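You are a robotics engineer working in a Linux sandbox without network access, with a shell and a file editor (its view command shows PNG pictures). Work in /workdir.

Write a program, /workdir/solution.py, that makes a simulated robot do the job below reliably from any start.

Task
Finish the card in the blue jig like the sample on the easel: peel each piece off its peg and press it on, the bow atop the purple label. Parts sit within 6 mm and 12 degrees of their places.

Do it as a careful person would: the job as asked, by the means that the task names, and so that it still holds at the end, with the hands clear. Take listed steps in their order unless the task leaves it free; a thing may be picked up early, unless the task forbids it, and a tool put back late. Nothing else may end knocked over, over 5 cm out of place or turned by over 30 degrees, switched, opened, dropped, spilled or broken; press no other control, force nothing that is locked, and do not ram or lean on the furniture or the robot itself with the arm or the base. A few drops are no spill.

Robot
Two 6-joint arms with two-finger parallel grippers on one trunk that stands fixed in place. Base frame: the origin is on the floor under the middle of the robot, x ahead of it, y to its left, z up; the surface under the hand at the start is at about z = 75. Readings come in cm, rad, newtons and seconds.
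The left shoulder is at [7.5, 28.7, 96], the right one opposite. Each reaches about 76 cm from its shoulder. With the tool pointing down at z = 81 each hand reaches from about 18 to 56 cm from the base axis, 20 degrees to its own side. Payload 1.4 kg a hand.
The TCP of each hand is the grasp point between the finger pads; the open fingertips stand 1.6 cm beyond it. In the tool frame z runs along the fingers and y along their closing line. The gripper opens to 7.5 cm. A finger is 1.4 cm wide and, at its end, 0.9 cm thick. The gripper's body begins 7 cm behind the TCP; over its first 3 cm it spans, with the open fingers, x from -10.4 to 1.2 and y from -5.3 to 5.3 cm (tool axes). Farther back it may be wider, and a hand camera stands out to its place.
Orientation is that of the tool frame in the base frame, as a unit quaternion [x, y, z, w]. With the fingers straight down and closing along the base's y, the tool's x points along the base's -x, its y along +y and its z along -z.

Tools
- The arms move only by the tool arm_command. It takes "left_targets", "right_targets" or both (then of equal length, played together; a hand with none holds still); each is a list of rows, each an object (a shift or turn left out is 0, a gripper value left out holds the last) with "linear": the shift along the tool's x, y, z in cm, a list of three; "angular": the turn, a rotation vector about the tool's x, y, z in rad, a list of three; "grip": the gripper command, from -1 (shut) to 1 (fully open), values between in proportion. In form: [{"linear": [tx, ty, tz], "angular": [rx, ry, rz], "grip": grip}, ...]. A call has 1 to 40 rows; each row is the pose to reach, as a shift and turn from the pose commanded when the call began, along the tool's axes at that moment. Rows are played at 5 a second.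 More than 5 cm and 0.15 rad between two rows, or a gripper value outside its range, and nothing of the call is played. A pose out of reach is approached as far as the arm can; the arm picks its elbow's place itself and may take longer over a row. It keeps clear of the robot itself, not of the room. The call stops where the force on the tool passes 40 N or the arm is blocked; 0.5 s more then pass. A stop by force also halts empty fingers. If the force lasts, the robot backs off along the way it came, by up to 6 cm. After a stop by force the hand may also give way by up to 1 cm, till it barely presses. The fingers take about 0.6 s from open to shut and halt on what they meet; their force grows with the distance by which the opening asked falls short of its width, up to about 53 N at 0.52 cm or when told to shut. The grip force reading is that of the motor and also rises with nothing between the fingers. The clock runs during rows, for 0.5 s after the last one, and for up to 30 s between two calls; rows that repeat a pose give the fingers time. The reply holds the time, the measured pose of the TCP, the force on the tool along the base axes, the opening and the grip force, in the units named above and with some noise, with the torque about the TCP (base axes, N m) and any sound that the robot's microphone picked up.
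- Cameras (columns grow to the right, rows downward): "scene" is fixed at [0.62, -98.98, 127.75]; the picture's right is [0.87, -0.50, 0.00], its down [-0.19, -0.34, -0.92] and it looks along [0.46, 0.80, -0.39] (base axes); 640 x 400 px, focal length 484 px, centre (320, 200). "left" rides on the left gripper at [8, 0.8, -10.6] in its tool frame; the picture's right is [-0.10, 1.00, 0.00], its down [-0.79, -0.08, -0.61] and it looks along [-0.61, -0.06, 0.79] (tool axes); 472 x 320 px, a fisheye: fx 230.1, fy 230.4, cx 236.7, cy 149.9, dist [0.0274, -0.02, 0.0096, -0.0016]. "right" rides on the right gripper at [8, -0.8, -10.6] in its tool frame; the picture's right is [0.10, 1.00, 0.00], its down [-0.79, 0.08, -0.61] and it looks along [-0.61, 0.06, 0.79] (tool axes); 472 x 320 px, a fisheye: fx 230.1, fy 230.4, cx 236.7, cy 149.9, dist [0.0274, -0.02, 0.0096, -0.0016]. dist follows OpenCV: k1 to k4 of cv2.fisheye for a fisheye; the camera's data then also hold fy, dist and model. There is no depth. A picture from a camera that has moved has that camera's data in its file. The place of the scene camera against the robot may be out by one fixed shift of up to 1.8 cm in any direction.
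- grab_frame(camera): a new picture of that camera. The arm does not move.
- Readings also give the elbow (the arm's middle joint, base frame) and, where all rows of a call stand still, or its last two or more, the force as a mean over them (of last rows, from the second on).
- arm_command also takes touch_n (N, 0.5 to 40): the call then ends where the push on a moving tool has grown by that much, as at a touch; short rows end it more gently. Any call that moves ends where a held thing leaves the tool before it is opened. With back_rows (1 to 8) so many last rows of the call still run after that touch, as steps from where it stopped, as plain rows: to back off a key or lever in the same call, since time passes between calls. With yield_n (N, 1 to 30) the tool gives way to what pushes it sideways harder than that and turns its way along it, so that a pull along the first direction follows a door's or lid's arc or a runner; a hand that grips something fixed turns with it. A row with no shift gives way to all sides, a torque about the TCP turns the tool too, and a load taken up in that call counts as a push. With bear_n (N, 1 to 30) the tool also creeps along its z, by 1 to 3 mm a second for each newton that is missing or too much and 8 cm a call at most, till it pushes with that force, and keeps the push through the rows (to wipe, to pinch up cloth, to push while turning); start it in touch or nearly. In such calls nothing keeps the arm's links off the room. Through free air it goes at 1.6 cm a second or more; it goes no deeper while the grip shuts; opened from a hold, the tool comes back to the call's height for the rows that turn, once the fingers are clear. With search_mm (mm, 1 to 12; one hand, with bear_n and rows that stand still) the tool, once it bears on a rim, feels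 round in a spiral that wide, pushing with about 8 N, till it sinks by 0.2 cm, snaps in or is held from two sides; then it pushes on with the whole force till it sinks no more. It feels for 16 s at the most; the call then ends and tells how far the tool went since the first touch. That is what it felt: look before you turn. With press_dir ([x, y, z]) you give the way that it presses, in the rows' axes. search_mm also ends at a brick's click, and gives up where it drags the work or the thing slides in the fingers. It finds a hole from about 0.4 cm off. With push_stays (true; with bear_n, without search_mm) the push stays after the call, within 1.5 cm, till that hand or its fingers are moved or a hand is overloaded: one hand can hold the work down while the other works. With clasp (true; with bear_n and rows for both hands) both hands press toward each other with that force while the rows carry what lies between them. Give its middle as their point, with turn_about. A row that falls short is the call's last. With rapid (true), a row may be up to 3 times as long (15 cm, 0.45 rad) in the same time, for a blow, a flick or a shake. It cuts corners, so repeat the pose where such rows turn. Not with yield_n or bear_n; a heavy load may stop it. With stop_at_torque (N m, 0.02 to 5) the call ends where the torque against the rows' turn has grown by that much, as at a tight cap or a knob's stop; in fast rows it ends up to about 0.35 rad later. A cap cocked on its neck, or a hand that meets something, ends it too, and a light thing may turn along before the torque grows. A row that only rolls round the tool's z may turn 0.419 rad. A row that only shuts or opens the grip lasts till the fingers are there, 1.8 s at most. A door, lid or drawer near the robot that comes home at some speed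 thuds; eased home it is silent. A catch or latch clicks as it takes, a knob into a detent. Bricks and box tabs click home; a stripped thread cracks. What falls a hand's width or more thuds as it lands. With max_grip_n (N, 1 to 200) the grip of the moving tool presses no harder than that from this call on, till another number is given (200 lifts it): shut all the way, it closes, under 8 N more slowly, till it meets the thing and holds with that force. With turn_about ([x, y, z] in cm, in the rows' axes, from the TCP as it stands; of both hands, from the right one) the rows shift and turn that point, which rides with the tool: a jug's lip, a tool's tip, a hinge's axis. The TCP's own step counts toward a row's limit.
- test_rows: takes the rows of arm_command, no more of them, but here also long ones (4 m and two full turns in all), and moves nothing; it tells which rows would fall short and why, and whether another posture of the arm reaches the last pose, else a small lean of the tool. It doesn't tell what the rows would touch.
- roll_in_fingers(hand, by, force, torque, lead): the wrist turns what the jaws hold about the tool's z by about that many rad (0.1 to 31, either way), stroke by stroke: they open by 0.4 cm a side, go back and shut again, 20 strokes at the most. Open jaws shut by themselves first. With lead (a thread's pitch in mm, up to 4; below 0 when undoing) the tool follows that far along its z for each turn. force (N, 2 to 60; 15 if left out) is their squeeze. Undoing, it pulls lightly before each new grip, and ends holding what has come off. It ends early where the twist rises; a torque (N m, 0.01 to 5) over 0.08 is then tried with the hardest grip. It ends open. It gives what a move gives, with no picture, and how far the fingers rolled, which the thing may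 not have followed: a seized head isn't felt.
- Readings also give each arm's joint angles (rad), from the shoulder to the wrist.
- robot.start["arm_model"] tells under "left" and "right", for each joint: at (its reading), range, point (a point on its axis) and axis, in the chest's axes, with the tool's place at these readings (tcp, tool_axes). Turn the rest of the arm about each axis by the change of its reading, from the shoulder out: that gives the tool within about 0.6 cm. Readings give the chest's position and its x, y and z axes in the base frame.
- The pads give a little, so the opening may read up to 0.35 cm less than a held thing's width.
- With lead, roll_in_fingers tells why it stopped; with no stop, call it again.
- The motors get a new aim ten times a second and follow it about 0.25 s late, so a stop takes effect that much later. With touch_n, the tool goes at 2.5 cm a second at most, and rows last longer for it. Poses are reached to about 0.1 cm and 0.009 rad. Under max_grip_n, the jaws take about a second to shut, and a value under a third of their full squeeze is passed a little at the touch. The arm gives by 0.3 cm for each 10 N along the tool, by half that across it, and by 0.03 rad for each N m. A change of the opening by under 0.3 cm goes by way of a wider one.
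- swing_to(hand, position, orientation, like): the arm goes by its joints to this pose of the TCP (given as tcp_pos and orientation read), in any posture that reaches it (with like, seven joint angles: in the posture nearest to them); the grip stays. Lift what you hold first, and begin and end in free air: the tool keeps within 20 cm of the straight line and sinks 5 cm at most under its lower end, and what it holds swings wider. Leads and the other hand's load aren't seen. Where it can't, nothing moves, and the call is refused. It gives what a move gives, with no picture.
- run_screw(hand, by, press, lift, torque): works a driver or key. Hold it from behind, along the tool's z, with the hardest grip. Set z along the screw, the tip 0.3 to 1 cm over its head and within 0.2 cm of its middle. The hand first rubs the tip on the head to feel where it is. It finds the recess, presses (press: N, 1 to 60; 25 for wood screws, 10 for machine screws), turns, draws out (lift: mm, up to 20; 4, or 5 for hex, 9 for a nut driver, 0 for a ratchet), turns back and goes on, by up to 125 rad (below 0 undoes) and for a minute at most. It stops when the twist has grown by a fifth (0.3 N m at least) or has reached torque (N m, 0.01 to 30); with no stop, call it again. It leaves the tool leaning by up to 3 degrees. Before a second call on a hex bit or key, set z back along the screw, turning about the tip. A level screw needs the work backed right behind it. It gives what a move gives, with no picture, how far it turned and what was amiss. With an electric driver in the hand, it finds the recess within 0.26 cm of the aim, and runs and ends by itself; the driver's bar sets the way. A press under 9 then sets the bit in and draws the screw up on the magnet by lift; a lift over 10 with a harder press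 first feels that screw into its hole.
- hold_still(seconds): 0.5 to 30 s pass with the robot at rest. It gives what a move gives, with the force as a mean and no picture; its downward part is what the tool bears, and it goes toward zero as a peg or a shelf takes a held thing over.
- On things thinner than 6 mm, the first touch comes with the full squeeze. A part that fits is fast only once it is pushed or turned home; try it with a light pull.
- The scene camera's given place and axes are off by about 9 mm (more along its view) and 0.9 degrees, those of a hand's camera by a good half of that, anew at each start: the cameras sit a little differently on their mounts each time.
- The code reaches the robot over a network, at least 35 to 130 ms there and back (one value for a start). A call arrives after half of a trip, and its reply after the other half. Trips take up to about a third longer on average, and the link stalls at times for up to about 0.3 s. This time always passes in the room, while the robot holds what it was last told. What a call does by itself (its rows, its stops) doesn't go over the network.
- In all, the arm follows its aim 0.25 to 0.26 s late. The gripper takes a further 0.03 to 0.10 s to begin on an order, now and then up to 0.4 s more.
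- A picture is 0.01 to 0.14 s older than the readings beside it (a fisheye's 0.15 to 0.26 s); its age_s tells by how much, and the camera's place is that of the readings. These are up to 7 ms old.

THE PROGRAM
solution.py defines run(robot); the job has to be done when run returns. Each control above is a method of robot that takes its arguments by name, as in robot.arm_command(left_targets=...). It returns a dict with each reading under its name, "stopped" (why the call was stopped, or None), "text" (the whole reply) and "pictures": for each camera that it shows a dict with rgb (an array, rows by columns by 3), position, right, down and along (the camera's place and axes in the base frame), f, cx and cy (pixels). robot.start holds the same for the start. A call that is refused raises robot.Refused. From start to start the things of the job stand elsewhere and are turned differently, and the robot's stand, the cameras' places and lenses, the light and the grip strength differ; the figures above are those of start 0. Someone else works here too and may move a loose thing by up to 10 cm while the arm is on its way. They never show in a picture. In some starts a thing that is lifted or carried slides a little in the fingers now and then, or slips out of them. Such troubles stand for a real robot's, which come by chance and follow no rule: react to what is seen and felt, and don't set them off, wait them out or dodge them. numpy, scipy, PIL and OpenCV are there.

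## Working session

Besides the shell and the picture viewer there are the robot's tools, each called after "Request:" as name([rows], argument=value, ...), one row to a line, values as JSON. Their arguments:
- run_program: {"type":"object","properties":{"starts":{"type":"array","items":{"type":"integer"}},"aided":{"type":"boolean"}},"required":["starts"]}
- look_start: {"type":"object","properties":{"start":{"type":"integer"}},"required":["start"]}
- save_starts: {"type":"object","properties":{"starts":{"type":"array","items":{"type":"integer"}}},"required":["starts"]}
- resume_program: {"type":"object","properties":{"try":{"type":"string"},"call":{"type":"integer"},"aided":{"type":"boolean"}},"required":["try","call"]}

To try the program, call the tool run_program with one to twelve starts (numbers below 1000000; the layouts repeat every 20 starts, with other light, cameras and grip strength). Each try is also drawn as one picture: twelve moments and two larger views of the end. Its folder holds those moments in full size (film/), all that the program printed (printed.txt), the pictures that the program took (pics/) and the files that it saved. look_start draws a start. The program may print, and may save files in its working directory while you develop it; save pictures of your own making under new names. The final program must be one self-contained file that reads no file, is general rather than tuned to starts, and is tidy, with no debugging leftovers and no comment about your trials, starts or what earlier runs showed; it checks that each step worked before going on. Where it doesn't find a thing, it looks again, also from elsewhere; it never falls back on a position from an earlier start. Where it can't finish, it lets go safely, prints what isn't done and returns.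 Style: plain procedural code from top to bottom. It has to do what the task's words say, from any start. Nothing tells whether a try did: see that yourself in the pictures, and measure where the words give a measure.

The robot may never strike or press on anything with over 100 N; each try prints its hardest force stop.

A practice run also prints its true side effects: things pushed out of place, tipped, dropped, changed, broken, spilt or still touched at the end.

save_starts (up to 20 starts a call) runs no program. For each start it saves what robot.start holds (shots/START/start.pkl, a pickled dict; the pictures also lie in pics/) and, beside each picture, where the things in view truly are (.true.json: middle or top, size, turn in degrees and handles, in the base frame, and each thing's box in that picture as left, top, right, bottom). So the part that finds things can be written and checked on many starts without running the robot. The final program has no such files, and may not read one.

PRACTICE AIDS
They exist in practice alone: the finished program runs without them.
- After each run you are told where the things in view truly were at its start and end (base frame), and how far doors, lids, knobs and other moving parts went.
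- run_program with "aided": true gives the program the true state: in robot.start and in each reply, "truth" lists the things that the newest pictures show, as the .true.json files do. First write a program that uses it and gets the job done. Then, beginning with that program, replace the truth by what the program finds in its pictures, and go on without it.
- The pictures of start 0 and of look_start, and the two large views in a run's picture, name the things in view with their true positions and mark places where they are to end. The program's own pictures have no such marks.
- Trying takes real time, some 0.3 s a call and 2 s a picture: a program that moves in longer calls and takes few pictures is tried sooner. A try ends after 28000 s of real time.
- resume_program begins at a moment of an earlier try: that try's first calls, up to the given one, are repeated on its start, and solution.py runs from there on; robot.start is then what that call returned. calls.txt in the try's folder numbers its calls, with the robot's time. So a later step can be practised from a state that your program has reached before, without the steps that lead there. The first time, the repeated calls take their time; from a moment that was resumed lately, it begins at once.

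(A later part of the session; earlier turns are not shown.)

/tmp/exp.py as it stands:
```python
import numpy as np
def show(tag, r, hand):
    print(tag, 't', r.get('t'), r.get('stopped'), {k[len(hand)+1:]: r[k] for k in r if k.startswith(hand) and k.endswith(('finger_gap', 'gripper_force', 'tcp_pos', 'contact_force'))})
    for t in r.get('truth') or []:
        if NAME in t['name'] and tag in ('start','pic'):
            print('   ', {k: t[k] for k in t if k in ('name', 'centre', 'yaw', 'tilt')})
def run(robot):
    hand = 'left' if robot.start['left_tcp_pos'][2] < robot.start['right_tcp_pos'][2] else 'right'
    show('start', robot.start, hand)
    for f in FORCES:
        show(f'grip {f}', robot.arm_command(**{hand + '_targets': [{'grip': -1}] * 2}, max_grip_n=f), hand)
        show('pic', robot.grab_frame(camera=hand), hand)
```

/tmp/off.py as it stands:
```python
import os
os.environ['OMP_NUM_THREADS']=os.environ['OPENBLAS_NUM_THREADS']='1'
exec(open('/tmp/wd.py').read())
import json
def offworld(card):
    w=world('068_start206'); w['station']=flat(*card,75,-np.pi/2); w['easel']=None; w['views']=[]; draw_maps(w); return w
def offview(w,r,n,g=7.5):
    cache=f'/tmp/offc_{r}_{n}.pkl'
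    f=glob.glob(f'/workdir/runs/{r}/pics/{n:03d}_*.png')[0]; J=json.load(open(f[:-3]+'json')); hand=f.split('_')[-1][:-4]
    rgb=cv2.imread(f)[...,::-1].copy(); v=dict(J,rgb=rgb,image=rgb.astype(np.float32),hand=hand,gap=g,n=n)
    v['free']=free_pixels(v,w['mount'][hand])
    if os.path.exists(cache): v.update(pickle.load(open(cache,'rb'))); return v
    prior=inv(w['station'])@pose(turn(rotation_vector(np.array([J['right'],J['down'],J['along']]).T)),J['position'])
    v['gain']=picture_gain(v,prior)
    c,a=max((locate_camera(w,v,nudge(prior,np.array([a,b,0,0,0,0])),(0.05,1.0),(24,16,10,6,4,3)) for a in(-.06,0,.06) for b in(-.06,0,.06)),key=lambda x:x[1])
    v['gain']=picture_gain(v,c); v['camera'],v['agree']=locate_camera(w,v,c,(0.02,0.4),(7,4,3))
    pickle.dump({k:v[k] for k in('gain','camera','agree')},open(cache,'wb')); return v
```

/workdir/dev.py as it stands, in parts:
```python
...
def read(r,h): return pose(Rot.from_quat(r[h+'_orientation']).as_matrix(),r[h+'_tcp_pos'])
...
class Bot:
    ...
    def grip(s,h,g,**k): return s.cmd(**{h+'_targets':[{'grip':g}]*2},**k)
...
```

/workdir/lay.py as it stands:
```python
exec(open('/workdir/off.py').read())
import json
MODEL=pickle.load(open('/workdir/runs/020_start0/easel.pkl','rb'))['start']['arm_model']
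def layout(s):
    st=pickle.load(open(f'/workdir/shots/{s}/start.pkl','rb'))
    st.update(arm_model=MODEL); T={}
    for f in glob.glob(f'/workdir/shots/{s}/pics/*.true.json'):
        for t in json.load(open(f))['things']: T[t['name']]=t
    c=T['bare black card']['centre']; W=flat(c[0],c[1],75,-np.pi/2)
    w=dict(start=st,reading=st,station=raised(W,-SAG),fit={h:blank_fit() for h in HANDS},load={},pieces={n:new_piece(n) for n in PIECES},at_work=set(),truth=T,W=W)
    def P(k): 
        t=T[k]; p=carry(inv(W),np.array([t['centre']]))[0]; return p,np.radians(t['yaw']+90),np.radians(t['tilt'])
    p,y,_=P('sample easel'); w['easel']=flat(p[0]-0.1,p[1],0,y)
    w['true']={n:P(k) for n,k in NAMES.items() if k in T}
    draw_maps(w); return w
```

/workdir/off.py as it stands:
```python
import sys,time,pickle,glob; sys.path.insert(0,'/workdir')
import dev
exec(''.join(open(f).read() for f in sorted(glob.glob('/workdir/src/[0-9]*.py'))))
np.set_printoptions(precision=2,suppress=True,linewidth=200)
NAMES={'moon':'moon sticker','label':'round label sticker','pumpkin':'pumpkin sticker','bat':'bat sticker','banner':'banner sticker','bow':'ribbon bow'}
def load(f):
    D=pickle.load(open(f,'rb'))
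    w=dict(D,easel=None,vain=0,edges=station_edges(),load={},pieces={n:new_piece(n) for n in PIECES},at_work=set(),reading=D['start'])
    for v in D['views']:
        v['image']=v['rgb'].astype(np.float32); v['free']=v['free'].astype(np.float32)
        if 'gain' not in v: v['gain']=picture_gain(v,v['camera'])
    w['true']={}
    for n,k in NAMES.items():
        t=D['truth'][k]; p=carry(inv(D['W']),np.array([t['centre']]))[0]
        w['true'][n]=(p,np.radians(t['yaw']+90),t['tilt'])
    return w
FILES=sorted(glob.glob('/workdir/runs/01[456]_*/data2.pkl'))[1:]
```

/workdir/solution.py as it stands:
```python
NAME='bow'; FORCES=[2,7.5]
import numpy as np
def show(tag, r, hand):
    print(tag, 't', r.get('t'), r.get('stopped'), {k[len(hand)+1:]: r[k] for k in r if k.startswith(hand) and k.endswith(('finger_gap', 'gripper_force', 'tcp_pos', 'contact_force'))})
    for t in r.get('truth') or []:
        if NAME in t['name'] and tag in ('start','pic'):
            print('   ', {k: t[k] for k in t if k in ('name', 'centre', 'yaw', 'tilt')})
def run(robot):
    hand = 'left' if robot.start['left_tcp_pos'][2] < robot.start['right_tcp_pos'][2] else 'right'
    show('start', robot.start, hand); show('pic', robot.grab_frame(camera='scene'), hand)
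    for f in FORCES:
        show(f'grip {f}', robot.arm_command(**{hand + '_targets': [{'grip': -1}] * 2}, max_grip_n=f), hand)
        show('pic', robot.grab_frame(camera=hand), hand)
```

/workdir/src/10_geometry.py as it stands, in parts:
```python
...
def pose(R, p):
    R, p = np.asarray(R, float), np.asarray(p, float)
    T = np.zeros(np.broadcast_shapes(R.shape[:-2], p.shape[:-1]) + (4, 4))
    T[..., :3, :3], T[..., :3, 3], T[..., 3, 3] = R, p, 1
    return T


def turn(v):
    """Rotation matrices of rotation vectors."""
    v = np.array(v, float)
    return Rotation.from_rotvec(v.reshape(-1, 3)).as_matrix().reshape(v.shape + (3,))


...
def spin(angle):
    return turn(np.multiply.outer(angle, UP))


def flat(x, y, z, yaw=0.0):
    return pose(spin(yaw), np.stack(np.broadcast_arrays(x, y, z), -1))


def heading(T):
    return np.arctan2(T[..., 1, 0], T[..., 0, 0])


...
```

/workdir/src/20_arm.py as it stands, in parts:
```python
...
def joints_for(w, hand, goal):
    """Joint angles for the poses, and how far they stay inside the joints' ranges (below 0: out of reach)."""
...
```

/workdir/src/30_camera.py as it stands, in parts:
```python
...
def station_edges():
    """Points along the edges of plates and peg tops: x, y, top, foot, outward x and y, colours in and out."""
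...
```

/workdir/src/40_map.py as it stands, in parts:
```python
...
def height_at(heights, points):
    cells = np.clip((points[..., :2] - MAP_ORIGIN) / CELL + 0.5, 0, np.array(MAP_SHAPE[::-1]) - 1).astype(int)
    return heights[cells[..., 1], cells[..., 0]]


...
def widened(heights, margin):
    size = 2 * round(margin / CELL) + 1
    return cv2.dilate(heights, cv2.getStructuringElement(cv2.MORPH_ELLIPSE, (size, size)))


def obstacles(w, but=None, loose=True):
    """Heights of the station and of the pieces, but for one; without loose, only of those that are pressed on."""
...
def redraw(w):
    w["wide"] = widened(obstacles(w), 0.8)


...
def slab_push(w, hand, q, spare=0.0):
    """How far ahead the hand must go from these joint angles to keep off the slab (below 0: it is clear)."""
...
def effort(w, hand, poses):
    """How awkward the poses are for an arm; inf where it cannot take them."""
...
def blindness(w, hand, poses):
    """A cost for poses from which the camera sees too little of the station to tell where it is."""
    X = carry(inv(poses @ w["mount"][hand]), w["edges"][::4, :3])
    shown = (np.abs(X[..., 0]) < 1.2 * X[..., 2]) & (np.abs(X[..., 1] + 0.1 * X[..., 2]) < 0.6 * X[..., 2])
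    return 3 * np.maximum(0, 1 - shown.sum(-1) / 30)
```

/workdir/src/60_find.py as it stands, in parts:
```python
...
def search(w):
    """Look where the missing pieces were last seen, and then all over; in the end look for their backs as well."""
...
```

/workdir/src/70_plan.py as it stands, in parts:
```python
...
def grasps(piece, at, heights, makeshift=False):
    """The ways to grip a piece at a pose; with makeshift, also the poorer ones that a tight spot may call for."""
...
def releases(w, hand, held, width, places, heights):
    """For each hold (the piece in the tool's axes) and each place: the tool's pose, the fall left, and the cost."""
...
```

```bash
cd /workdir; cp final_075.py solution.py; cat build.sh; cat src/logbot.py; cat src/bowonly.py; for r in $(ls -d runs/06[4-8]* runs/07[1-3]* runs/06[0-2]*); do echo -n "$r:$(wc -l < $r/printed.txt) "; done; echo; grep -n -i "pick\|grasp" runs/068_start206/printed.txt | head -20; grep -h -A8 '"pumpkin sticker"' shots/1014/pics/000_right.true.json | tr -d '\n ' | cut -c1-400
```

```text
#!/bin/bash
cd /workdir; cat src/[0-9]*.py $( [ -n "$1" ] && echo src/logbot.py src/$1.py ) > solution.py; python -m py_compile solution.py

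import pickle, sys, time, functools, traceback
NAMES={'moon':'moon sticker','label':'round label sticker','pumpkin':'pumpkin sticker','bat':'bat sticker','banner':'banner sticker','bow':'ribbon bow','easel':'sample easel'}
np.set_printoptions(precision=2,suppress=True,linewidth=220)
def say(*a):
    with open('log.txt','a') as f: print(*a,file=f)
def show(T):
    if T is None: return 'None'
    return '(%.2f %.2f %.2f y%.0f t%.0f)'%(*T[:3,3],np.degrees(heading(T)),np.degrees(np.arccos(min(1,abs(T[2,2])))))
class LogBot:
    def __init__(s,robot):
        s.r=robot; s.truth={}; s.n=0; s.upd(robot.start); s.w=None
    def upd(s,r):
        for t in r.get('truth') or []:
            old=s.truth.get(t['name']); s.truth[t['name']]=t
            if old and 'button' not in t['name'] and t['name'] not in [v for k,v in NAMES.items() if k!='easel'] and np.linalg.norm(np.array(old['centre'])-t['centre'])>0.25: say('MOVED',t['name'],old['centre'],t['centre'],'#%d'%s.n)
    def true(s,n):
        t=s.truth.get(NAMES[n]); c=s.truth.get('bare black card')
        if not t or not c: return ''
        p=np.array(t['centre'])-c['centre']
        return 'true(%.1f %.1f %.1f y%.0f t%.0f)'%(-p[1],p[0],t['centre'][2]-75,(t['yaw']+270)%360-180,t['tilt'])
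    def __getattr__(s,k): return getattr(s.r,k)
    def grab_frame(s,**k):
        r=s.r.grab_frame(**k); s.n+=1; s.upd(r); return r
    def hold_still(s,**k):
        r=s.r.hold_still(**k); s.n+=1; return r
    def arm_command(s,**k):
        r=s.r.arm_command(**k); s.n+=1; s.upd(r); h='left' if 'left_targets' in k else 'right'; rows=k[h+'_targets']
        extra=[l for l in r['text'].split('\n') if l and not l.startswith(('left_','right_','t:','chest','left joints','right joints','truth','head pan','stops so'))]
        q=np.array(r[h+'_joint angles']); T=true_tips(s.w,h,q)[0] if s.w else np.eye(4)
        say('    #%d'%s.n,h[0],'n%d'%len(rows),np.array(rows[-1].get('linear',[])),*['%s=%s'%(a[:5],b) for a,b in k.items() if 'targets' not in a and 'dir' not in a],'->',show(T),'F',np.round(r.get(h+'_mean force',r[h+'_contact_force'])).astype(int),'gap',r[h+'_finger_gap'],r[h+'_gripper_force'],(r['stopped'] or '')[:40],str(extra)[:200] if extra else '')
        return r
def wrap(name,before=None,after=None):
    f=globals()[name]
    def g(*a,**k):
        if before: before(*a,**k)
        r=f(*a,**k)
        if after: after(r,*a,**k)
        return r
    globals()[name]=g
VIEWS=[]
def _view(v,w,*a):
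    v['n']=w['robot'].n
    say('   look #%d'%v['n'],v['hand'][0],'agree %d'%v['agree'],show(v['tips']),'rest',w['fit'][v['hand']]['rest']*[57,57,57,1,1,1])
    VIEWS.append({k:(x.astype(np.uint8) if k=='free' else x) for k,x in v.items() if k not in('image','maps')})
_new=new_world
def new_world(robot):
    global WORLD
    bot=LogBot(robot); WORLD=w=_new(bot); bot.w=w; return w
wrap('look',None,_view)
wrap('find_station',None,lambda r,w:say('STATION',show(w['station']),r and [v['agree'] for v in r]))
wrap('find_easel',None,lambda r,w:say('EASEL',show(w['easel']),w['robot'].true('easel')))
wrap('search',lambda w:say('SEARCH',[n for n,p in w['pieces'].items() if p['pose'] is None]),lambda r,w:[say('  found',n,show(p['pose']),w['robot'].true(n)) for n,p in w['pieces'].items() if not p['pressed']])
wrap('measure',None,lambda r,w,p:say('MEASURE',p['name'],'try',p['tries'],r,show(p['pose']),w['robot'].true(p['name']),'miss %.2f %.0f'%misplacement(p) if r else '','#%d'%w['robot'].n))
wrap('choose_grasp',None,lambda g,w,p,ready:say('GRASP',p['name'],'ready',ready,g and '%s cost %.1f final %d fall %.2f w %.1f/%.1f lean %d %s'%(g['hand'],g['cost'],g['final'],g['fall'],g['width'],g['opening'],np.degrees(np.arcsin(-g['pose'][2,0])),show(g['pose']))))
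wrap('hover_over',None,lambda r,w,h,p,g:say('  hover',show(r),show(p['pose']),w['robot'].true(p['name'])))
wrap('card_rim_seen',None,lambda r,*a:say('  rim',r))
wrap('peel',None,lambda r,*a:say('PEEL',r))
wrap('touch_down',None,lambda r,*a:say('  touch %.2f'%r))
wrap('in_hand',None,lambda r,w,h,p,held:say('  held',show(held),'->',show(r),'gap',gap(w,h),'at',show(None if r is None else tips(w,h)@r),w['robot'].true(p['name'])))
wrap('pick',None,lambda r,w,p,g:say('PICK',p['name'],'ok' if r is not None else 'FAILED','#%d'%w['robot'].n))
wrap('put_down',lambda w,h,p,held,way:say('  put to',show(way['place']),'fall %.2f'%way['fall']),lambda r,w,h,p,*a:say('PUT',p['name'],'ok' if r else 'FAILED',show(p['pose']),'#%d'%w['robot'].n))
wrap('sweep',lambda w,h,p,held,way:say('  sweep from',show(way['place']),way['fall']),lambda r,w,h,*a:say('PEEL swept#%d'%w['robot'].n))
wrap('choose_turning',None,lambda g,w,p:say('GRASP',p['name'],'ready turn',g and '%s cost %.1f final 0 fall 0 w %.1f/%.1f lean %d %s'%(g['hand'],g['cost'],g['width'],g['opening'],np.degrees(np.arcsin(-g['pose'][2,0])),show(g['pose'])),g and [show(T) for T in g['stroke']],g and np.degrees(np.arcsin(-g['stroke'][0,2,0]))))
wrap('turn_over',None,lambda r,w,p:say('PEEL turned',p['name'],w['robot'].true(p['name']),'#%d'%w['robot'].n))
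wrap('tails_up',None,lambda r,w,v,p:say('  tails',r,w['robot'].true('bow')))
wrap('press',None,lambda r,w,p:say('PRESS',p['name'],r,'#%d'%w['robot'].n))
wrap('travel',None,lambda r,w,h,g:r or say('  TRAVEL FAILED',h,show(g)))
wrap('check_card',None,lambda r,w:[say('CHECK',n,p['pressed'],show(p['pose']),w['robot'].true(n)) for n,p in w['pieces'].items()])
_fit=fit_piece
def fit_piece(w,views,piece,prior,spread,*a):
    r=_fit(w,views,piece,prior,spread,*a)
    if spread[0]<0.1 and len(views)==1: say('   fit',piece['name'],show(r[0]),r[1],r[2])
    return r
_run=run
def run(robot):
    t0=time.time()
    try: _run(robot)
    except BaseException: say('CRASH',traceback.format_exc()); raise
    finally:
        w=WORLD; say('END calls',w['robot'].n,'t',w['reading']['t'],'real %.0f'%(time.time()-t0))
        pickle.dump(dict(views=VIEWS,**{k:w[k] for k in ('station','mount','fit','easel')},start={k:v for k,v in robot.start.items() if k!='pictures'}),open('views.pkl','wb'))
def finish_card(w):
    for n,p in w['pieces'].items():
        if n!='bow': p.update(pose=p['goal'],pressed=True)
    redraw(w)
    lay_pieces(w); check_card(w)
runs/060_start109:34 runs/060_start111:34 runs/060_start116:34 runs/060_start119:34 runs/060_start126:34 runs/060_start197:34 runs/061_start109:1 runs/061_start111:1 runs/061_start116:1 runs/061_start119:1 runs/061_start126:1 runs/061_start197:1 runs/062_start116:1 runs/062_start197:1 runs/064_start206:1 runs/064_start208:1 runs/064_start216:1 runs/064_start218:1 runs/068_start206:1 runs/068_start208:1 runs/071_start302:20 runs/072_start302:1 runs/072_start304:1 runs/072_start314:1 runs/072_start318:1 runs/073_start302:1 runs/073_start321:1 runs/073_start329:1 runs/073_start335:1 
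{"time_s":0.0,"things":[{"name":"moonsticker","centre":[43.6,0.6,75.2],"size":[5.9,5.9,0.4],"yaw":-123.0,"tilt":0,"foot_top_z":[75.0,75.4],"box":[350,91,384,125]},{"name":"roundlabelsticker","centre":[27.8,0.0,75.8],"size":[3.6,3.6,0.4],"yaw":-150.0,"tilt":0,"foot_top_z":[75.6,76.0],"box":[381,0,410,32]},{"name":"pumpkinsticker","centre":[22.2,-15.5,75.6],"size":[3.8,5.9,0.4],"yaw":36.0,"tilt":11,
```

```bash
cd /workdir; cat > /tmp/st.py <<'EOF'
import glob,re,collections
rows=[]
for f in sorted(glob.glob('runs/0[3-7]*/log.txt')):
    L=open(f).read().split('\n'); g=None
    for i,l in enumerate(L):
        m=re.match(r'GRASP (\w+) ready \w+ (left|right) cost ([\d.]+) final (\d) fall [\d.]+ w ([\d.]+)/([\d.]+) lean (-?\d+) \(([-\d.]+) ([-\d.]+) ([-\d.]+) y(-?\d+) t(\d+)',l)
        if m: g=m.groups(); gi=i
        m=re.match(r'PICK (\w+) (ok|FAILED)',l)
        if m and g:
            seg=L[gi:i]; grip=[s for s in seg if 'max_g=7.5' in s]
            hov=[s for s in seg if s.startswith('  hover')]
            gp=re.search(r'gap ([\d.]+) ([-\d.]+)',grip[0]).groups() if grip else None
            t=re.findall(r't(\d+)\)',hov[0]) if hov else []
            rows.append((f[5:-8],g,m.group(2),gp,t))
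C=collections.defaultdict(lambda:[0,0,0])
for f,g,r,gp,t in rows:
    if gp is None: continue
    w,o=float(g[4]),float(g[5]); tilt=len(t)>1 and int(t[1])>4
    k=(g[0],'long' if w>{'pumpkin':5,'bat':3.8,'banner':3,'bow':1.5}.get(g[0],0) else 'short','tight' if o-w<1 else 'wide','tilt' if tilt else 'flat')
    C[k][0]+=1; C[k][1]+=r!='ok'; C[k][2]+=float(gp[0])<0.5
    if r!='ok' and int(f[:3])>=45: print(f,g,gp,t)
for k in sorted(C): print(k,C[k])
EOF
python /tmp/st.py
```

```text
049_start17 ('bow', 'right', '11.9', '0', '1.2', '2.5', '-11', '19.09', '-9.12', '0.28', '-86', '12') ('0.0', '15.3') ['12', '0', '3']
050_start117 ('bat', 'right', '1.7', '1', '4.7', '6.0', '0', '14.44', '11.51', '0.04', '47', '0') ('0.0', '0.0') ['0', '0', '0']
050_start17 ('bat', 'right', '1.7', '1', '4.7', '6.0', '0', '14.46', '11.50', '0.04', '47', '0') ('0.02', '42.4') ['0', '0', '0']
050_start17 ('pumpkin', 'left', '4.1', '1', '5.8', '7.1', '-9', '9.01', '14.08', '0.16', '158', '10') ('0.0', '22.1') ['10', '0', '0']
050_start79 ('label', 'right', '12.2', '0', '3.6', '4.9', '-11', '34.13', '-9.16', '0.19', '-86', '12') ('0.0', '0.1') ['12', '0', '0']
050_start99 ('label', 'right', '15.4', '0', '3.6', '4.3', '-11', '34.08', '-8.78', '0.19', '-83', '12') ('0.0', '32.3') ['12', '0', '0']
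052_start99 ('moon', 'left', '0.5', '1', '5.9', '7.2', '0', '5.22', '-2.89', '0.84', '-150', '0') ('5.75', '7.2') ['0', '0', '1']
054_start107 ('banner', 'left', '10.1', '0', '5.1', '6.4', '-9', '8.99', '-7.43', '0.56', '-31', '10') ('0.0', '22.8') ['10', '25', '22']
056_start2 ('bow', 'right', '9.8', '0', '2.5', '3.8', '-19', '20.28', '3.53', '0.88', '47', '20') ('0.8', '10.4') ['20', '0', '0']
056_start6 ('bow', 'right', '7.2', '0', '3.5', '4.8', '-19', '19.21', '4.92', '0.88', '-75', '20') ('3.34', '6.2') ['20', '0', '180']
057_start4 ('bow', 'right', '2.9', '1', '3.4', '4.7', '9', '26.37', '-5.91', '1.04', '-119', '10') ('1.82', '5.7') ['10', '0', '0']
057_start4 ('bow', 'right', '7.8', '0', '3.4', '4.7', '0', '23.36', '2.91', '2.40', '-54', '19') ('0.0', '40.8') ['20', '21', '0']
057_start4 ('bow', 'left', '0.5', '1', '3.4', '4.7', '0', '23.09', '3.12', '1.02', '-53', '7') ('3.03', '6.0') ['7', '7', '0']
057_start6 ('bow', 'right', '4.6', '0', '3.4', '4.7', '0', '28.83', '-4.05', '2.78', '-70', '3') ('3.31', '6.5') ['3', '16', '180']
057_start6 ('bow', 'right', '0.3', '1', '3.4', '4.7', '0', '28.55', '3.61', '0.90', '-162', '3') ('3.32', '6.5') ['3', '3', '180']
057_start6 ('bow', 'right', '5.9', '0', '3.4', '4.7', '0', '14.93', '3.17', '1.03', '-50', '0') ('3.22', '4.9') ['0', '11', '180']
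058_start4 ('banner', 'right', '10.6', '0', '5.0', '6.3', '-19', '20.82', '-5.06', '0.88', '9', '20') ('5.55', '5.8') ['20', '0', '180']
058_start4 ('banner', 'left', '13.0', '0', '5.0', '6.3', '-19', '19.96', '-5.31', '0.88', '-172', '20') ('5.8', '4.8') ['20', '0', '180']
058_start6 ('pumpkin', 'right', '4.5', '0', '5.8', '7.1', '-19', '11.94', '4.38', '1.04', '42', '20') ('5.71', '8.8') ['20', '6', '180']
061_start197 ('pumpkin', 'left', '11.6', '1', '5.1', '6.4', '-15', '7.70', '-2.53', '0.67', '-180', '16') ('4.82', '5.7') ['16', '14', '14']
062_start116 ('pumpkin', 'left', '2.8', '1', '3.8', '5.1', '0', '6.05', '6.34', '0.84', '-9', '0') ('4.42', '8.8') ['0', '0', '0']
064_start208 ('pumpkin', 'right', '12.0', '0', '5.1', '6.4', '-3', '33.21', '10.36', '0.20', '36', '4') ('0.0', '29.0') ['4', '10', '10']
064_start216 ('bow', 'left', '7.3', '1', '0.8', '2.1', '0', '12.90', '-2.54', '0.82', '-45', '0') ('1.31', '5.1') ['0', '0', '0']
072_start304 ('bow', 'right', '0.0', '1', '3.4', '4.7', '0', '27.73', '-3.16', '0.73', '-47', '0') ('3.32', '7.0') ['0', '0', '0']
072_start304 ('bow', 'right', '3.2', '1', '3.4', '4.7', '9', '14.72', '3.39', '1.04', '-50', '10') ('3.1', '7.3') ['10', '0', '180']
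072_start304 ('bow', 'left', '5.6', '0', '3.4', '4.7', '0', '16.08', '3.43', '1.00', '-176', '1') ('3.0', '6.5') ['1', '10', '180']
('banner', 'long', 'tight', 'flat') [1, 0, 0]
('banner', 'long', 'tight', 'tilt') [1, 1, 1]
('banner', 'long', 'wide', 'flat') [93, 9, 4]
('banner', 'long', 'wide', 'tilt') [17, 1, 1]
('banner', 'short', 'tight', 'flat') [1, 0, 0]
('banner', 'short', 'tight', 'tilt') [1, 0, 0]
('banner', 'short', 'wide', 'flat') [43, 1, 1]
('banner', 'short', 'wide', 'tilt') [3, 0, 0]
('bat', 'long', 'tight', 'flat') [5, 0, 0]
('bat', 'long', 'tight', 'tilt') [1, 1, 1]
('bat', 'long', 'wide', 'flat') [65, 3, 3]
('bat', 'long', 'wide', 'tilt') [12, 2, 1]
('bat', 'short', 'wide', 'flat') [11, 0, 0]
('bat', 'short', 'wide', 'tilt') [24, 0, 0]
('bow', 'long', 'tight', 'flat') [8, 0, 0]
('bow', 'long', 'tight', 'tilt') [1, 0, 0]
('bow', 'long', 'wide', 'flat') [232, 15, 1]
('bow', 'long', 'wide', 'tilt') [21, 7, 2]
('bow', 'short', 'tight', 'flat') [5, 2, 2]
('bow', 'short', 'tight', 'tilt') [1, 0, 0]
('bow', 'short', 'wide', 'flat') [27, 2, 1]
('bow', 'short', 'wide', 'tilt') [16, 0, 0]
('label', 'long', 'tight', 'flat') [7, 1, 1]
('label', 'long', 'wide', 'flat') [90, 2, 2]
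('label', 'long', 'wide', 'tilt') [26, 0, 0]
('moon', 'long', 'wide', 'flat') [97, 1, 0]
('moon', 'long', 'wide', 'tilt') [12, 0, 0]
('pumpkin', 'long', 'tight', 'flat') [4, 1, 1]
('pumpkin', 'long', 'wide', 'flat') [63, 1, 1]
('pumpkin', 'long', 'wide', 'tilt') [15, 3, 1]
('pumpkin', 'short', 'tight', 'flat') [1, 0, 0]
('pumpkin', 'short', 'tight', 'tilt') [2, 0, 0]
('pumpkin', 'short', 'wide', 'flat') [24, 1, 0]
('pumpkin', 'short', 'wide', 'tilt') [12, 0, 0]
```

```bash
cd /workdir; cat > /tmp/g14.py <<'EOF'
import os,pickle,sys
os.environ['OMP_NUM_THREADS']=os.environ['OPENBLAS_NUM_THREADS']='1'
exec(open('/workdir/lay.py').read())
def world(s):
    w=layout(1000+s); w['mount']=pickle.load(open('/workdir/runs/068_start206/views.pkl','rb'))['mount']; w['edges']=station_edges()
    for n,(p,y,t) in w['true'].items():
        if n in PIECES: w['pieces'][n]['pose']=flat(p[0],p[1],max(p[2],height_at(w['ground'],p)*(p[2]>2 or height_at(w['ground'],p)<2)+0.2)+(0.2 if n!='bow' else -0.12),y)
    return w
def table(w,p):
    heights=widened(obstacles(w,p),0.15)
    for mk in (False,True):
        ways=grasps(p,p['pose'],heights,mk); rows=[]
        for hand in HANDS:
            e=effort(w,hand,ways['pose']); c=ways['cost']+e+0.5*blindness(w,hand,ways['pose'])
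            held=inv(ways['pose'])@p['pose']; ok=np.argsort(c)[:400]; ok=ok[c[ok]<np.inf]
            if not len(ok): continue
            rel=releases(w,hand,held[ok],ways['width'][ok],p['aims'],heights)[2].min(1)
            for i,r in zip(ok,rel): rows.append((c[i]+min(r,8),hand,ways['width'][i],ways['opening'][i]-ways['width'][i],ways['cost'][i],e[i],r,np.degrees(np.arcsin(-ways['pose'][i,2,0])),np.degrees(np.arcsin(ways['pose'][i,2,1])),np.degrees(heading(ways['pose'][i])),ways['grounded'][i],*ways['pose'][i,:3,3]))
        seen=set(); print('makeshift',mk)
        for r in sorted(rows):
            k=(round(r[2]*2),round(r[3],1))
            if k not in seen: seen.add(k); print('  tot %.1f %s w %.1f spare %.1f grasp %.1f eff %.1f rel %.1f lean %d roll %d yaw %d gr %d at %.1f %.1f %.2f'%r)
if __name__=='__main__':
    w=world(14); p=w['pieces']['pumpkin']; print(p['pose'].round(2))
    for n in ('bat','banner'): w['pieces'][n].update(pose=w['pieces'][n]['goal'],pressed=True)
    for tilt in (0.19,0.13):
        q=dict(p); x,y=p['pose'][:2,3]; q['pose']=pose(turn([tilt,0,0])@spin(heading(p['pose'])),[x,y,0.8]); w['pieces']['pumpkin']=q; redraw(w); print('tilt',tilt); table(w,q)
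    w=world(17); p=w['pieces']['bow']; p['pose']=flat(18.4,-10.0,0.28,np.radians(261)); redraw(w); print('bow'); table(w,p)
EOF
time python /tmp/g14.py
```

```text
[[-0.59 -0.81  0.   26.5 ]
 [ 0.81 -0.59  0.   -9.3 ]
 [ 0.    0.    1.    0.8 ]
 [ 0.    0.    0.    1.  ]]
tilt 0.19
makeshift False
  tot 7.7 left w 5.8 spare 0.7 grasp 4.1 eff 3.5 rel 0.1 lean 0 roll -7 yaw -47 gr 1 at 26.4 -9.1 0.57
  tot 15.7 right w 3.9 spare 1.3 grasp 6.0 eff 1.6 rel inf lean -9 roll 6 yaw -128 gr 1 at 27.5 -8.6 0.59
  tot 16.7 right w 3.9 spare 0.7 grasp 7.0 eff 1.6 rel inf lean -9 roll 6 yaw -128 gr 0 at 27.5 -8.6 0.55
makeshift True
  tot 6.9 left w 5.7 spare 1.3 grasp 4.9 eff 1.7 rel 0.3 lean 3 roll -2 yaw -74 gr 1 at 26.6 -9.5 0.44
  tot 7.1 left w 5.0 spare 1.3 grasp 3.0 eff 1.8 rel 2.4 lean 3 roll 0 yaw -93 gr 0 at 26.8 -9.5 0.14
  tot 7.7 left w 5.8 spare 0.7 grasp 4.1 eff 3.5 rel 0.1 lean 0 roll -7 yaw -47 gr 1 at 26.4 -9.1 0.57
  tot 7.7 left w 5.7 spare 0.7 grasp 5.7 eff 1.7 rel 0.3 lean 3 roll -2 yaw -74 gr 1 at 26.6 -9.5 0.44
  tot 8.1 left w 5.0 spare 0.7 grasp 4.0 eff 1.8 rel 2.4 lean 3 roll 0 yaw -93 gr 0 at 26.8 -9.5 0.14
  tot 10.4 left w 5.8 spare 1.3 grasp 8.4 eff 1.8 rel 0.2 lean 0 roll -4 yaw -64 gr 1 at 26.8 -9.9 0.41
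  tot 12.9 right w 4.0 spare 1.3 grasp 3.1 eff 1.9 rel inf lean -3 roll 6 yaw -123 gr 1 at 27.2 -8.9 0.48
  tot 13.7 right w 4.4 spare 1.3 grasp 5.6 eff 0.1 rel inf lean -11 roll 3 yaw -107 gr 1 at 26.8 -9.6 0.61
  tot 13.9 right w 4.0 spare 0.7 grasp 4.1 eff 1.9 rel inf lean -3 roll 6 yaw -123 gr 1 at 27.2 -8.9 0.48
  tot 14.4 right w 4.4 spare 0.7 grasp 6.3 eff 0.1 rel inf lean -11 roll 3 yaw -107 gr 1 at 26.8 -9.6 0.60
tilt 0.13
makeshift False
  tot 6.2 left w 5.8 spare 0.7 grasp 2.4 eff 3.2 rel 0.6 lean 0 roll -5 yaw -47 gr 1 at 26.4 -9.1 0.41
  tot 9.8 left w 5.7 spare 0.7 grasp 5.9 eff 3.6 rel 0.4 lean -9 roll -5 yaw -41 gr 1 at 26.4 -9.1 0.57
  tot 11.1 left w 5.7 spare 1.3 grasp 7.2 eff 3.6 rel 0.3 lean -9 roll -5 yaw -41 gr 1 at 26.4 -9.1 0.60
  tot 16.3 right w 3.9 spare 1.3 grasp 6.1 eff 2.2 rel inf lean 0 roll 4 yaw -129 gr 1 at 27.6 -8.4 0.48
  tot 17.0 right w 3.9 spare 0.7 grasp 6.8 eff 2.2 rel inf lean 0 roll 4 yaw -129 gr 1 at 27.6 -8.4 0.48
makeshift True
  tot 6.2 left w 5.8 spare 0.7 grasp 2.4 eff 3.2 rel 0.6 lean 0 roll -5 yaw -47 gr 1 at 26.4 -9.1 0.41
  tot 6.5 left w 5.0 spare 1.3 grasp 2.9 eff 1.7 rel 1.8 lean 3 roll 0 yaw -94 gr 0 at 26.8 -9.6 0.16
  tot 6.5 left w 5.7 spare 1.3 grasp 4.6 eff 1.7 rel 0.2 lean 3 roll -2 yaw -73 gr 1 at 26.6 -9.5 0.47
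  tot 7.4 left w 5.7 spare 0.7 grasp 5.5 eff 1.7 rel 0.2 lean 3 roll -2 yaw -73 gr 1 at 26.6 -9.5 0.48
  tot 7.5 left w 5.0 spare 0.7 grasp 3.9 eff 1.7 rel 1.8 lean 3 roll 0 yaw -94 gr 0 at 26.8 -9.6 0.16
  tot 8.4 left w 5.8 spare 1.3 grasp 4.8 eff 3.1 rel 0.4 lean -3 roll -5 yaw -44 gr 1 at 26.3 -9.0 0.50
  tot 12.3 left w 4.6 spare 1.3 grasp 7.5 eff 2.0 rel 2.8 lean 3 roll 1 yaw -104 gr 1 at 26.7 -9.6 0.47
  tot 12.7 left w 4.1 spare 1.3 grasp 6.1 eff 2.4 rel 4.3 lean 3 roll 3 yaw -119 gr 1 at 26.9 -9.4 0.46
  tot 13.5 left w 4.1 spare 0.7 grasp 6.9 eff 2.4 rel 4.3 lean 3 roll 3 yaw -119 gr 1 at 26.9 -9.4 0.46
  tot 14.7 left w 4.6 spare 0.7 grasp 8.3 eff 2.0 rel 4.5 lean 3 roll 1 yaw -104 gr 0 at 26.7 -9.6 0.20
  tot 18.3 left w 3.7 spare 1.3 grasp 6.9 eff 3.4 rel inf lean 3 roll 4 yaw -129 gr 1 at 26.7 -9.3 0.45
bow
makeshift False
makeshift True
  tot 14.2 right w 1.3 spare 1.3 grasp 4.8 eff 1.4 rel inf lean -8 roll 0 yaw -89 gr 0 at 19.0 -9.4 0.27
  tot 14.8 right w 1.3 spare 0.7 grasp 5.4 eff 1.4 rel inf lean -8 roll 0 yaw -89 gr 0 at 19.0 -9.4 0.24
  tot 15.9 right w 1.1 spare 1.3 grasp 6.3 eff 1.6 rel inf lean -4 roll 0 yaw -94 gr 0 at 19.0 -8.9 0.23
  tot 16.9 right w 1.1 spare 0.7 grasp 7.3 eff 1.6 rel inf lean -4 roll 0 yaw -94 gr 0 at 19.0 -8.9 0.23
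real	0m40.979s
user	0m30.700s
sys	0m4.178s
```

```bash
cd /workdir; cat > /tmp/g17.py <<'EOF'
exec(open('/tmp/g14.py').read().split("if __name__")[0])
w=world(17); p=w['pieces']['bow']; p['pose']=flat(18.4,-10.0,0.28,np.radians(261)); redraw(w)
heights=widened(obstacles(w,p),0.15); ways=grasps(p,p['pose'],heights,True)
for hand in HANDS:
    e=effort(w,hand,ways['pose']); q=joints_for(w,hand,ways['pose'])[0]; push=slab_push(w,hand,q); c=ways['cost']+e
    loc=(inv(p['pose'])@ways['pose']); seen=set()
    for i in np.argsort(c):
        if c[i]==np.inf: break
        lean=np.degrees(np.arcsin(-ways['pose'][i,2,0])); k=(round(loc[i,0,3]*5),round(lean))
        if k in seen or len(seen)>14: continue
        seen.add(k); print(hand,'c %.1f grasp %.1f w %.2f/%.2f lean %.0f yaw %.0f local %.2f %.2f z %.2f push %.2f'%(c[i],ways['cost'][i],ways['width'][i],ways['opening'][i],lean,np.degrees(heading(ways['pose'][i])),*loc[i,:2,3],ways['pose'][i,2,3],push[i]))
EOF
python /tmp/g17.py; grep -h -A14 "^GRASP bow" runs/0{59,60,61,62}_start1[5-9]7/log.txt 2>/dev/null | grep "GRASP\|max_g=7.5\|hover\|held" | cut -c1-190 | head -40
```

```text
left c 6.3 grasp 4.8 w 1.30/2.60 lean -8 yaw -89 local -0.71 0.46 z 0.27 push -0.12
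left c 7.9 grasp 6.3 w 1.15/2.45 lean -4 yaw -94 local -1.15 0.42 z 0.23 push -0.00
left c 8.1 grasp 6.5 w 1.42/2.12 lean -12 yaw -84 local -0.69 0.49 z 0.19 push -0.04
left c 8.5 grasp 7.6 w 1.24/2.54 lean -8 yaw -89 local -1.11 0.42 z 0.27 push -0.52
left c 8.7 grasp 7.4 w 1.42/2.12 lean -16 yaw -84 local -0.61 0.51 z 0.39 push -0.28
left c 8.9 grasp 7.6 w 1.15/2.45 lean -8 yaw -94 local -1.06 0.43 z 0.39 push -0.23
left c 9.0 grasp 8.5 w 1.24/1.94 lean -12 yaw -89 local -1.03 0.44 z 0.28 push -0.77
left c 9.5 grasp 8.2 w 1.24/1.94 lean -16 yaw -89 local -0.13 0.45 z 0.39 push -0.22
left c 10.3 grasp 10.1 w 1.24/1.94 lean -16 yaw -89 local -0.95 0.45 z 0.39 push -1.02
right c 6.2 grasp 4.8 w 1.30/2.60 lean -8 yaw -89 local -0.71 0.46 z 0.27 push -0.12
right c 7.9 grasp 6.3 w 1.15/2.45 lean -4 yaw -94 local -1.15 0.42 z 0.23 push -0.00
right c 8.1 grasp 6.5 w 1.42/2.12 lean -12 yaw -84 local -0.69 0.49 z 0.19 push -0.04
right c 8.4 grasp 7.6 w 1.24/2.54 lean -8 yaw -89 local -1.11 0.42 z 0.27 push -0.52
right c 8.6 grasp 7.4 w 1.42/2.12 lean -16 yaw -84 local -0.61 0.51 z 0.39 push -0.28
right c 8.9 grasp 7.6 w 1.15/2.45 lean -8 yaw -94 local -1.06 0.43 z 0.39 push -0.23
right c 9.0 grasp 8.5 w 1.24/1.94 lean -12 yaw -89 local -1.03 0.44 z 0.28 push -0.77
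right c 9.5 grasp 8.2 w 1.24/1.94 lean -16 yaw -89 local -0.13 0.45 z 0.39 push -0.22
right c 10.3 grasp 10.1 w 1.24/1.94 lean -16 yaw -89 local -0.95 0.45 z 0.39 push -1.02
GRASP bow ready False None
GRASP bow ready False None
GRASP banner ready True right cost 5.9 final 1 fall 0.00 w 1.6/2.9 lean -19 (36.16 9.44 0.28 y177 t20)
GRASP bow ready False left cost 10.7 final 0 fall 0.00 w 1.1/2.4 lean -7 (18.76 -9.16 0.24 y-88 t8)
GRASP bow ready False left cost 10.7 final 0 fall 0.00 w 1.1/2.4 lean -7 (18.76 -9.16 0.24 y-88 t8)
  hover (18.76 -9.16 0.24 y-88 t8) (18.28 -10.20 0.28 y-93 t0) true(18.3 -10.3 0.4 y-91 t0)
    #149 l n2 [] max_g=7.5 -> (18.93 -8.81 0.27 y-88 t8) F [ 0 -1  0] gap 1.08 4.8  
GRASP bow ready False None
GRASP bow ready False None
GRASP banner ready True right cost 6.0 final 1 fall 0.00 w 1.6/2.9 lean -19 (36.15 9.44 0.28 y177 t20)
GRASP bow ready False right cost 10.1 final 0 fall 0.00 w 1.3/2.6 lean -11 (18.87 -9.16 0.28 y-85 t12)
GRASP bow ready False right cost 10.1 final 0 fall 0.00 w 1.3/2.6 lean -11 (18.87 -9.16 0.28 y-85 t12)
  hover (18.87 -9.16 0.28 y-85 t12) (18.35 -9.75 0.28 y-95 t0) true(18.4 -9.8 0.4 y-94 t0)
    #147 r n2 [] max_g=7.5 -> (18.93 -9.19 0.39 y-85 t12) F [0 0 0] gap 1.01 7.1  
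GRASP bow ready True left cost 0.2 final 1 fall 0.00 w 3.4/4.7 lean 0 (13.13 1.16 0.73 y-115 t0)
  hover (13.15 1.23 0.73 y-115 t0) (13.02 0.96 0.88 y-25 t0) true(13.0 0.9 1.0 y-25 t0)
    #449 l n2 [] max_g=7.5 -> (13.29 1.24 0.57 y-115 t0) F [ 1 -1  1] gap 3.3 10.3  
GRASP bow ready False None
GRASP bow ready False None
GRASP banner ready True right cost 6.0 final 1 fall 0.00 w 1.6/2.9 lean -19 (36.16 9.45 0.28 y177 t20)
GRASP bow ready False right cost 11.4 final 0 fall 0.00 w 1.2/2.5 lean -7 (18.63 -9.11 0.24 y-87 t8)
GRASP bow ready False right cost 11.4 final 0 fall 0.00 w 1.2/2.5 lean -7 (18.63 -9.11 0.24 y-87 t8)
  hover (18.63 -9.11 0.24 y-87 t8) (18.08 -10.17 0.28 y-97 t0) true(18.1 -10.2 0.4 y-94 t3)
GRASP bow ready False left cost 11.6 final 0 fall 0.00 w 1.3/2.6 lean -15 (18.63 -9.66 0.39 y-86 t16)
GRASP bow ready False left cost 11.6 final 0 fall 0.00 w 1.3/2.6 lean -15 (18.63 -9.66 0.39 y-86 t16)
  hover (18.63 -9.66 0.39 y-86 t16) (18.09 -10.15 0.28 y-96 t0) true(18.1 -10.2 0.4 y-94 t3)
    #160 l n2 [] max_g=7.5 -> (18.74 -9.35 0.49 y-86 t16) F [ 1 -1  0] gap 0.87 34.7  
GRASP bow ready True left cost 0.2 final 1 fall 0.00 w 3.4/4.7 lean 0 (17.31 0.93 0.73 y-176 t0)
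  hover (17.36 0.93 0.73 y-176 t0) (17.06 0.91 0.88 y-86 t0) true(17.1 0.9 1.0 y-86 t0)
    #407 l n2 [] max_g=7.5 -> (17.34 0.90 0.55 y-176 t0) F [-1  1  1] gap 3.34 6.3  
```

```bash
cd /workdir; cat > /tmp/st2.py <<'EOF'
import glob,re,numpy as np
E=[]
for f in sorted(glob.glob('runs/0[5-7]*/log.txt')):
    L=open(f).read().split('\n')
    for i,l in enumerate(L):
        m=re.match(r'  hover \(([-\d.]+) ([-\d.]+) ([-\d.]+) y(-?\d+)',l)
        if not m: continue
        x,y,z,yaw=map(float,m.groups()); a=np.radians(yaw); n=np.array([-np.sin(a),np.cos(a)])
        P=lambda s:np.array(list(map(float,re.search(r'-> \(([-\d.]+) ([-\d.]+)',s).groups())))-[x,y]
        before=[s for s in L[i-3:i] if '-> (' in s and s.startswith('    #')]
        seg=[]
        for s in L[i+1:i+14]:
            if 'max_g=7.5' in s or s.startswith('PICK'): break
            if s.startswith('    #'): seg.append(s)
        if before and seg: E.append((P(before[-1])@n,P(seg[0])@n,P(seg[-1])@n,len(seg)))
E=np.array(E); print(len(E)); print(np.percentile(np.abs(E),[50,80,95,99],axis=0).round(2))
EOF
python /tmp/st2.py; sed -n 130,239p src/45_pieces.py; grep -n "def look\b" -A32 src/30_camera.py
```

```text
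497
[[0.04 0.04 0.04 3.  ]
 [0.06 0.09 0.09 4.  ]
 [0.09 0.13 0.14 5.  ]
 [0.11 0.17 0.18 6.  ]]
def on_card(piece):
    return overlap(piece, piece["pose"], 0.0, {"pose": np.eye(4), "outline": CARD}) is not None


def unlike_card(w, view, tints, dark):
    """0 where the picture shows the bare card, whose black is redder than the bow's, and 1 elsewhere."""
    moon, rims = w["pieces"]["moon"], [along_rim(CARD * [1.02, 1.02, 1], 1.0)]
    if moon["pressed"]:
        rims.append(carry(moon["goal"], moon["outline"]))
    outlines = [project(view, view["camera"], rim).round().astype(np.int32) for rim in rims]
    bare = cv2.fillPoly(np.zeros(dark.shape, np.uint8), outlines, 1) * view["free"] > 0
    red = cv2.GaussianBlur(tints[..., 0], (0, 0), 0.8)
    level = np.median(np.r_[red[bare & (dark > 0.8)], 0.0])
    return np.where(bare, np.clip((level - red - 0.03) / 0.07, 0, 1), 1).astype(np.float32)


def colour_maps(w, view):
    """For each colour, how surely each pixel shows it; under "table", which pixels count."""
    if "maps" not in view:
        tints = tint(cv2.GaussianBlur(view["image"], (0, 0), 0.5))
        odds = np.array([np.exp(-((tints - tint(np.minimum(view["gain"] * rgb, 255))) ** 2).sum(-1) / 0.02)
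                         for rgb in COLOURS.values()])
        maps = dict(zip(COLOURS, odds / (odds.sum(0) + 1e-3)))
        dark = maps["black"] + maps["card"]
        unlike = unlike_card(w, view, tints, dark)
        view["maps"] = dict(maps, dark=dark, ribbon=dark * unlike, navy=maps["navy"] + 0.7 * maps["black"] * unlike,
                            pale=maps["white"] + 0.7 * maps["grey"], table=np.float32(table_pixels(w, view)))
    return view["maps"]


def in_line(view, places, point, margin):
    """Whether the lines of sight to the places pass a point within a margin."""
    eye = view["camera"][:3, 3]
    return np.linalg.norm(np.cross(places - eye, point - eye), axis=-1) < margin * np.linalg.norm(places - eye, axis=-1)


def behind_peg(w, view, points):
    """Whether a peg stands between the camera and each of the points."""
    line = view["camera"][:3, 3] - points
    lines = points + np.multiply.outer(np.arange(0, PEG_TOP, 0.3), line / line[:, 2:])
    return ((height_at(w["ground"], lines) > PEG_TOP - 0.1) & (lines[..., 2] < PEG_TOP - 0.3)).any(0)


def spot(w, view, piece, middle, reach, avoid):
    """The best match of a piece in the view, in a level area round a middle: score (up to 1) and pose."""
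    maps = colour_maps(w, view)
    points = lattice(*(np.arange(m - r - 3.6, m + r + 3.7, 0.2) for m, r in zip(middle, reach)), middle[2])
    pixels = project(view, view["camera"], points)
    shown = sample(maps["table"], pixels)
    planes = {colour: sample(maps[colour], pixels) for colour in upper_side(piece)}
    places = points[18:-18, 18:-18]
    allowed = height_at(w["fixed"], places) == height_at(w["ground"], places)
    for point in avoid:
        allowed &= ~in_line(view, places, point, 1.6)
    best = (-1.0, None)
    for yaw in [0] if piece["name"] in ROUND else np.arange(0, 360, 12):
        score, turning = 0, cv2.getRotationMatrix2D((36, 36), -yaw, 1)
        for colour, depth in upper_side(piece).items():
            depth = cv2.warpAffine(depth, turning, (73, 73), borderValue=-1)[::2, ::2]
            inside, ring = np.float32(depth > 0.1), np.float32((depth < -0.1) & (depth > -0.7))
            score += cv2.matchTemplate(planes[colour] * (0.35 + 0.65 * shown), inside / inside.sum(), cv2.TM_CCORR)
            score -= cv2.matchTemplate(planes[colour] * (0.3 + 1.2 * shown), ring / ring.sum(), cv2.TM_CCORR)
        _, value, _, (column, row) = cv2.minMaxLoc(score * allowed / len(planes))
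        if value > best[0]:
            best = (value, flat(*places[row, column], np.radians(yaw)))
    return best


def fit_piece(w, views, piece, prior, spread, blurs=(0.3, 0.12)):
    """The pose that lays a piece on its colours in all the views; spread is the prior's, in the piece's axes.

    Also gives, for each view, the share of the piece's rim that is in sight and how well that part matches:
    1 at best, and 0.2 at most where none of the piece's colours show."""
    x, spread = np.zeros(7), np.array(spread) * [1, 1, 0.01 if piece["name"] in ROUND else 1, 1, 1, 1]
    for blur in blurs:
        terms, step = [], 1 + (blur > 0.2)
        for view in views:
            maps = colour_maps(w, view)
            sigma = 0.8 * blur * view["f"] / np.linalg.norm(view["camera"][:3, 3] - prior[:3, 3])
            table = cv2.GaussianBlur(maps["table"], (0, 0), sigma)
            for colour, depth in upper_side(piece).items():
                rim = np.abs(depth[::step, ::step]) < 2 * blur + 0.1
                points = piece["grid"][::step, ::step][rim]
                seen = cv2.GaussianBlur(maps[colour] * maps["table"], (0, 0), sigma) / (table + 1e-3)
                placed = carry(prior @ nudge(np.eye(4), x[:6]), points)
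                shown = sample(table, project(view, view["camera"], placed[None]))[0] > 0.7
                terms.append((view, seen, points, depth[::step, ::step][rim], shown & ~behind_peg(w, view, placed)))

        def misses(x):
            T = prior @ nudge(np.eye(4), x[:6])
            return [shown * (map_coordinates(seen, project(view, view["camera"], carry(T, points)).T[::-1], order=1)
                             - ndtr((depth + x[6]) / blur)) for view, seen, points, depth, shown in terms]

        x = least_squares(lambda x: np.r_[0.25 * soft(np.concatenate(misses(x)), 0.3), x / [*spread, 0.05]], x,
                          max_nfev=12).x
    sums = np.array([(len(shown), shown.sum(), miss @ miss, shown @ ndtr((depth + x[6]) / blur) ** 2)
                     for (*_, depth, shown), miss in zip(terms, misses(x))])
    total, shown, wrong, blank = sums.reshape(len(views), -1, 4).sum(1).T
    match = np.minimum(1 - (wrong + 1) / (0.4 * shown + 1), 1.2 - (wrong + 1) / (blank + 1))
    return prior @ nudge(np.eye(4), x[:6]), shown / total, match


def lettering_match(view, piece, poses):
    """How well the lettering matches the view (-1 to 1) at each of the poses, allowing for small shifts."""
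    (left, top), cell, rows = LETTERING[piece["name"]]
    ink = np.float32([[np.sign(cell) * " .+#".index(c) for c in row] for row in rows])
    points = lattice(left + abs(cell) * np.arange(-2, ink.shape[1] + 2), top - abs(cell) * np.arange(-2, len(ink) + 2))
    green = np.ascontiguousarray(view["image"][..., 1])
    patches = [sample(green, project(view, view["camera"], points @ T[:3, :3].T + T[:3, 3])) for T in poses]
    return np.array([cv2.matchTemplate(patch, ink, cv2.TM_CCOEFF_NORMED).max() for patch in patches])
203:def look(w, hand):
204-    rest(w, hand)
205-    return place_view(w, snap(w, hand))
206-
207-
208-def guess_station(w, view):
209-    """Roughly where the jig and the board lie (base frame), by their colours, and how well they match."""
210-    mount, cell = w["mount"][view["hand"]], 0.5
211-    ground = lattice(np.arange(-30, 110, cell), np.arange(-80, 80, cell), TABLE_Z)
212-    pixels = project(view, read_tips(w, view["hand"], view["q"])[0] @ mount, ground)
213-    view["free"] = free_pixels(view, mount)
214-    tints, free = tint(sample(view["image"], pixels) / colour_cast(view)), sample(view["free"], pixels)
215-    masks = {p[0]: np.exp(-((tints - tint(COLOURS[p[0]])) ** 2).sum(-1) / 0.04) * free for p in PLATES}
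216-    best = (0.0, None)
217-    for yaw in np.radians(np.arange(-180, 180, 6)):
218-        plan = np.full((145, 145), -1, np.int16)
219-        for index in reversed(range(len(PLATES))):
220-            corners = box(*PLATES[index][2]) @ spin(yaw)[:2, :2].T
221-            cv2.fillConvexPoly(plan, (corners / cell + 72).round().astype(np.int32), index)
222-        score = sum(cv2.matchTemplate(masks[p[0]], np.float32(plan == i), cv2.TM_CCORR) / np.sqrt((plan == i).sum())
223-                    for i, p in enumerate(PLATES))
224-        _, value, _, (column, row) = cv2.minMaxLoc(score)
225-        if value > best[0]:
226-            best = (value, flat(*ground[row + 72, column + 72], yaw))
227-    return best
```

```bash
cd /workdir; (echo "NAME='pumpkin'; FORCES=[(4.9,7.5),(4.9,7.5),(0,7.5)]"; cat /tmp/exp.py | sed "s|{'grip': -1}\] \* 2}, max_grip_n=f)|{'grip': 2*f[0]/7.5-1}] * 2}, max_grip_n=f[1])|") > solution.py; cat > /tmp/st3.py <<'EOF'
exec(open('/tmp/st.py').read().split("C=coll")[0])
import numpy as np
D=collections.defaultdict(list)
for f,g,r,gp,t in rows:
    if gp and r=='ok' and int(f[:3])>=40: D[g[0],round(float(g[4]))].append(float(gp[0])-float(g[4]))
for k in sorted(D): print(k,len(D[k]),np.sort(D[k])[:6].round(2),np.median(D[k]).round(2),np.max(D[k]).round(2))
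EOF
python /tmp/st3.py
```

```text
('banner', 2) 37 [-0.28 -0.28 -0.26 -0.26 -0.26 -0.26] -0.06 -0.02
('banner', 5) 66 [-0.25 -0.13 -0.12 -0.12 -0.1  -0.09] -0.05 0.01
('bat', 3) 24 [-0.15 -0.13 -0.12 -0.08 -0.06 -0.06] -0.03 0.02
('bat', 5) 47 [-0.14 -0.13 -0.12 -0.12 -0.12 -0.12] -0.08 0.03
('bow', 1) 26 [-0.43 -0.35 -0.33 -0.3  -0.29 -0.27] -0.1 0.42
('bow', 2) 1 [-0.48] -0.48 -0.48
('bow', 3) 163 [-1.27 -1.18 -1.12 -0.13 -0.12 -0.12] -0.08 -0.03
('bow', 4) 33 [-0.18 -0.17 -0.17 -0.15 -0.15 -0.15] -0.12 -0.08
('label', 4) 68 [-0.17 -0.16 -0.15 -0.15 -0.15 -0.14] -0.11 -0.06
('moon', 6) 70 [-2.87 -0.19 -0.19 -0.17 -0.17 -0.17] -0.13 -0.05
('pumpkin', 4) 27 [-0.29 -0.2  -0.19 -0.18 -0.17 -0.17] -0.12 0.02
('pumpkin', 5) 1 [0.08] 0.08 0.08
('pumpkin', 6) 36 [-0.13 -0.07 -0.05 -0.05 -0.05 -0.04] 0.02 0.08
```

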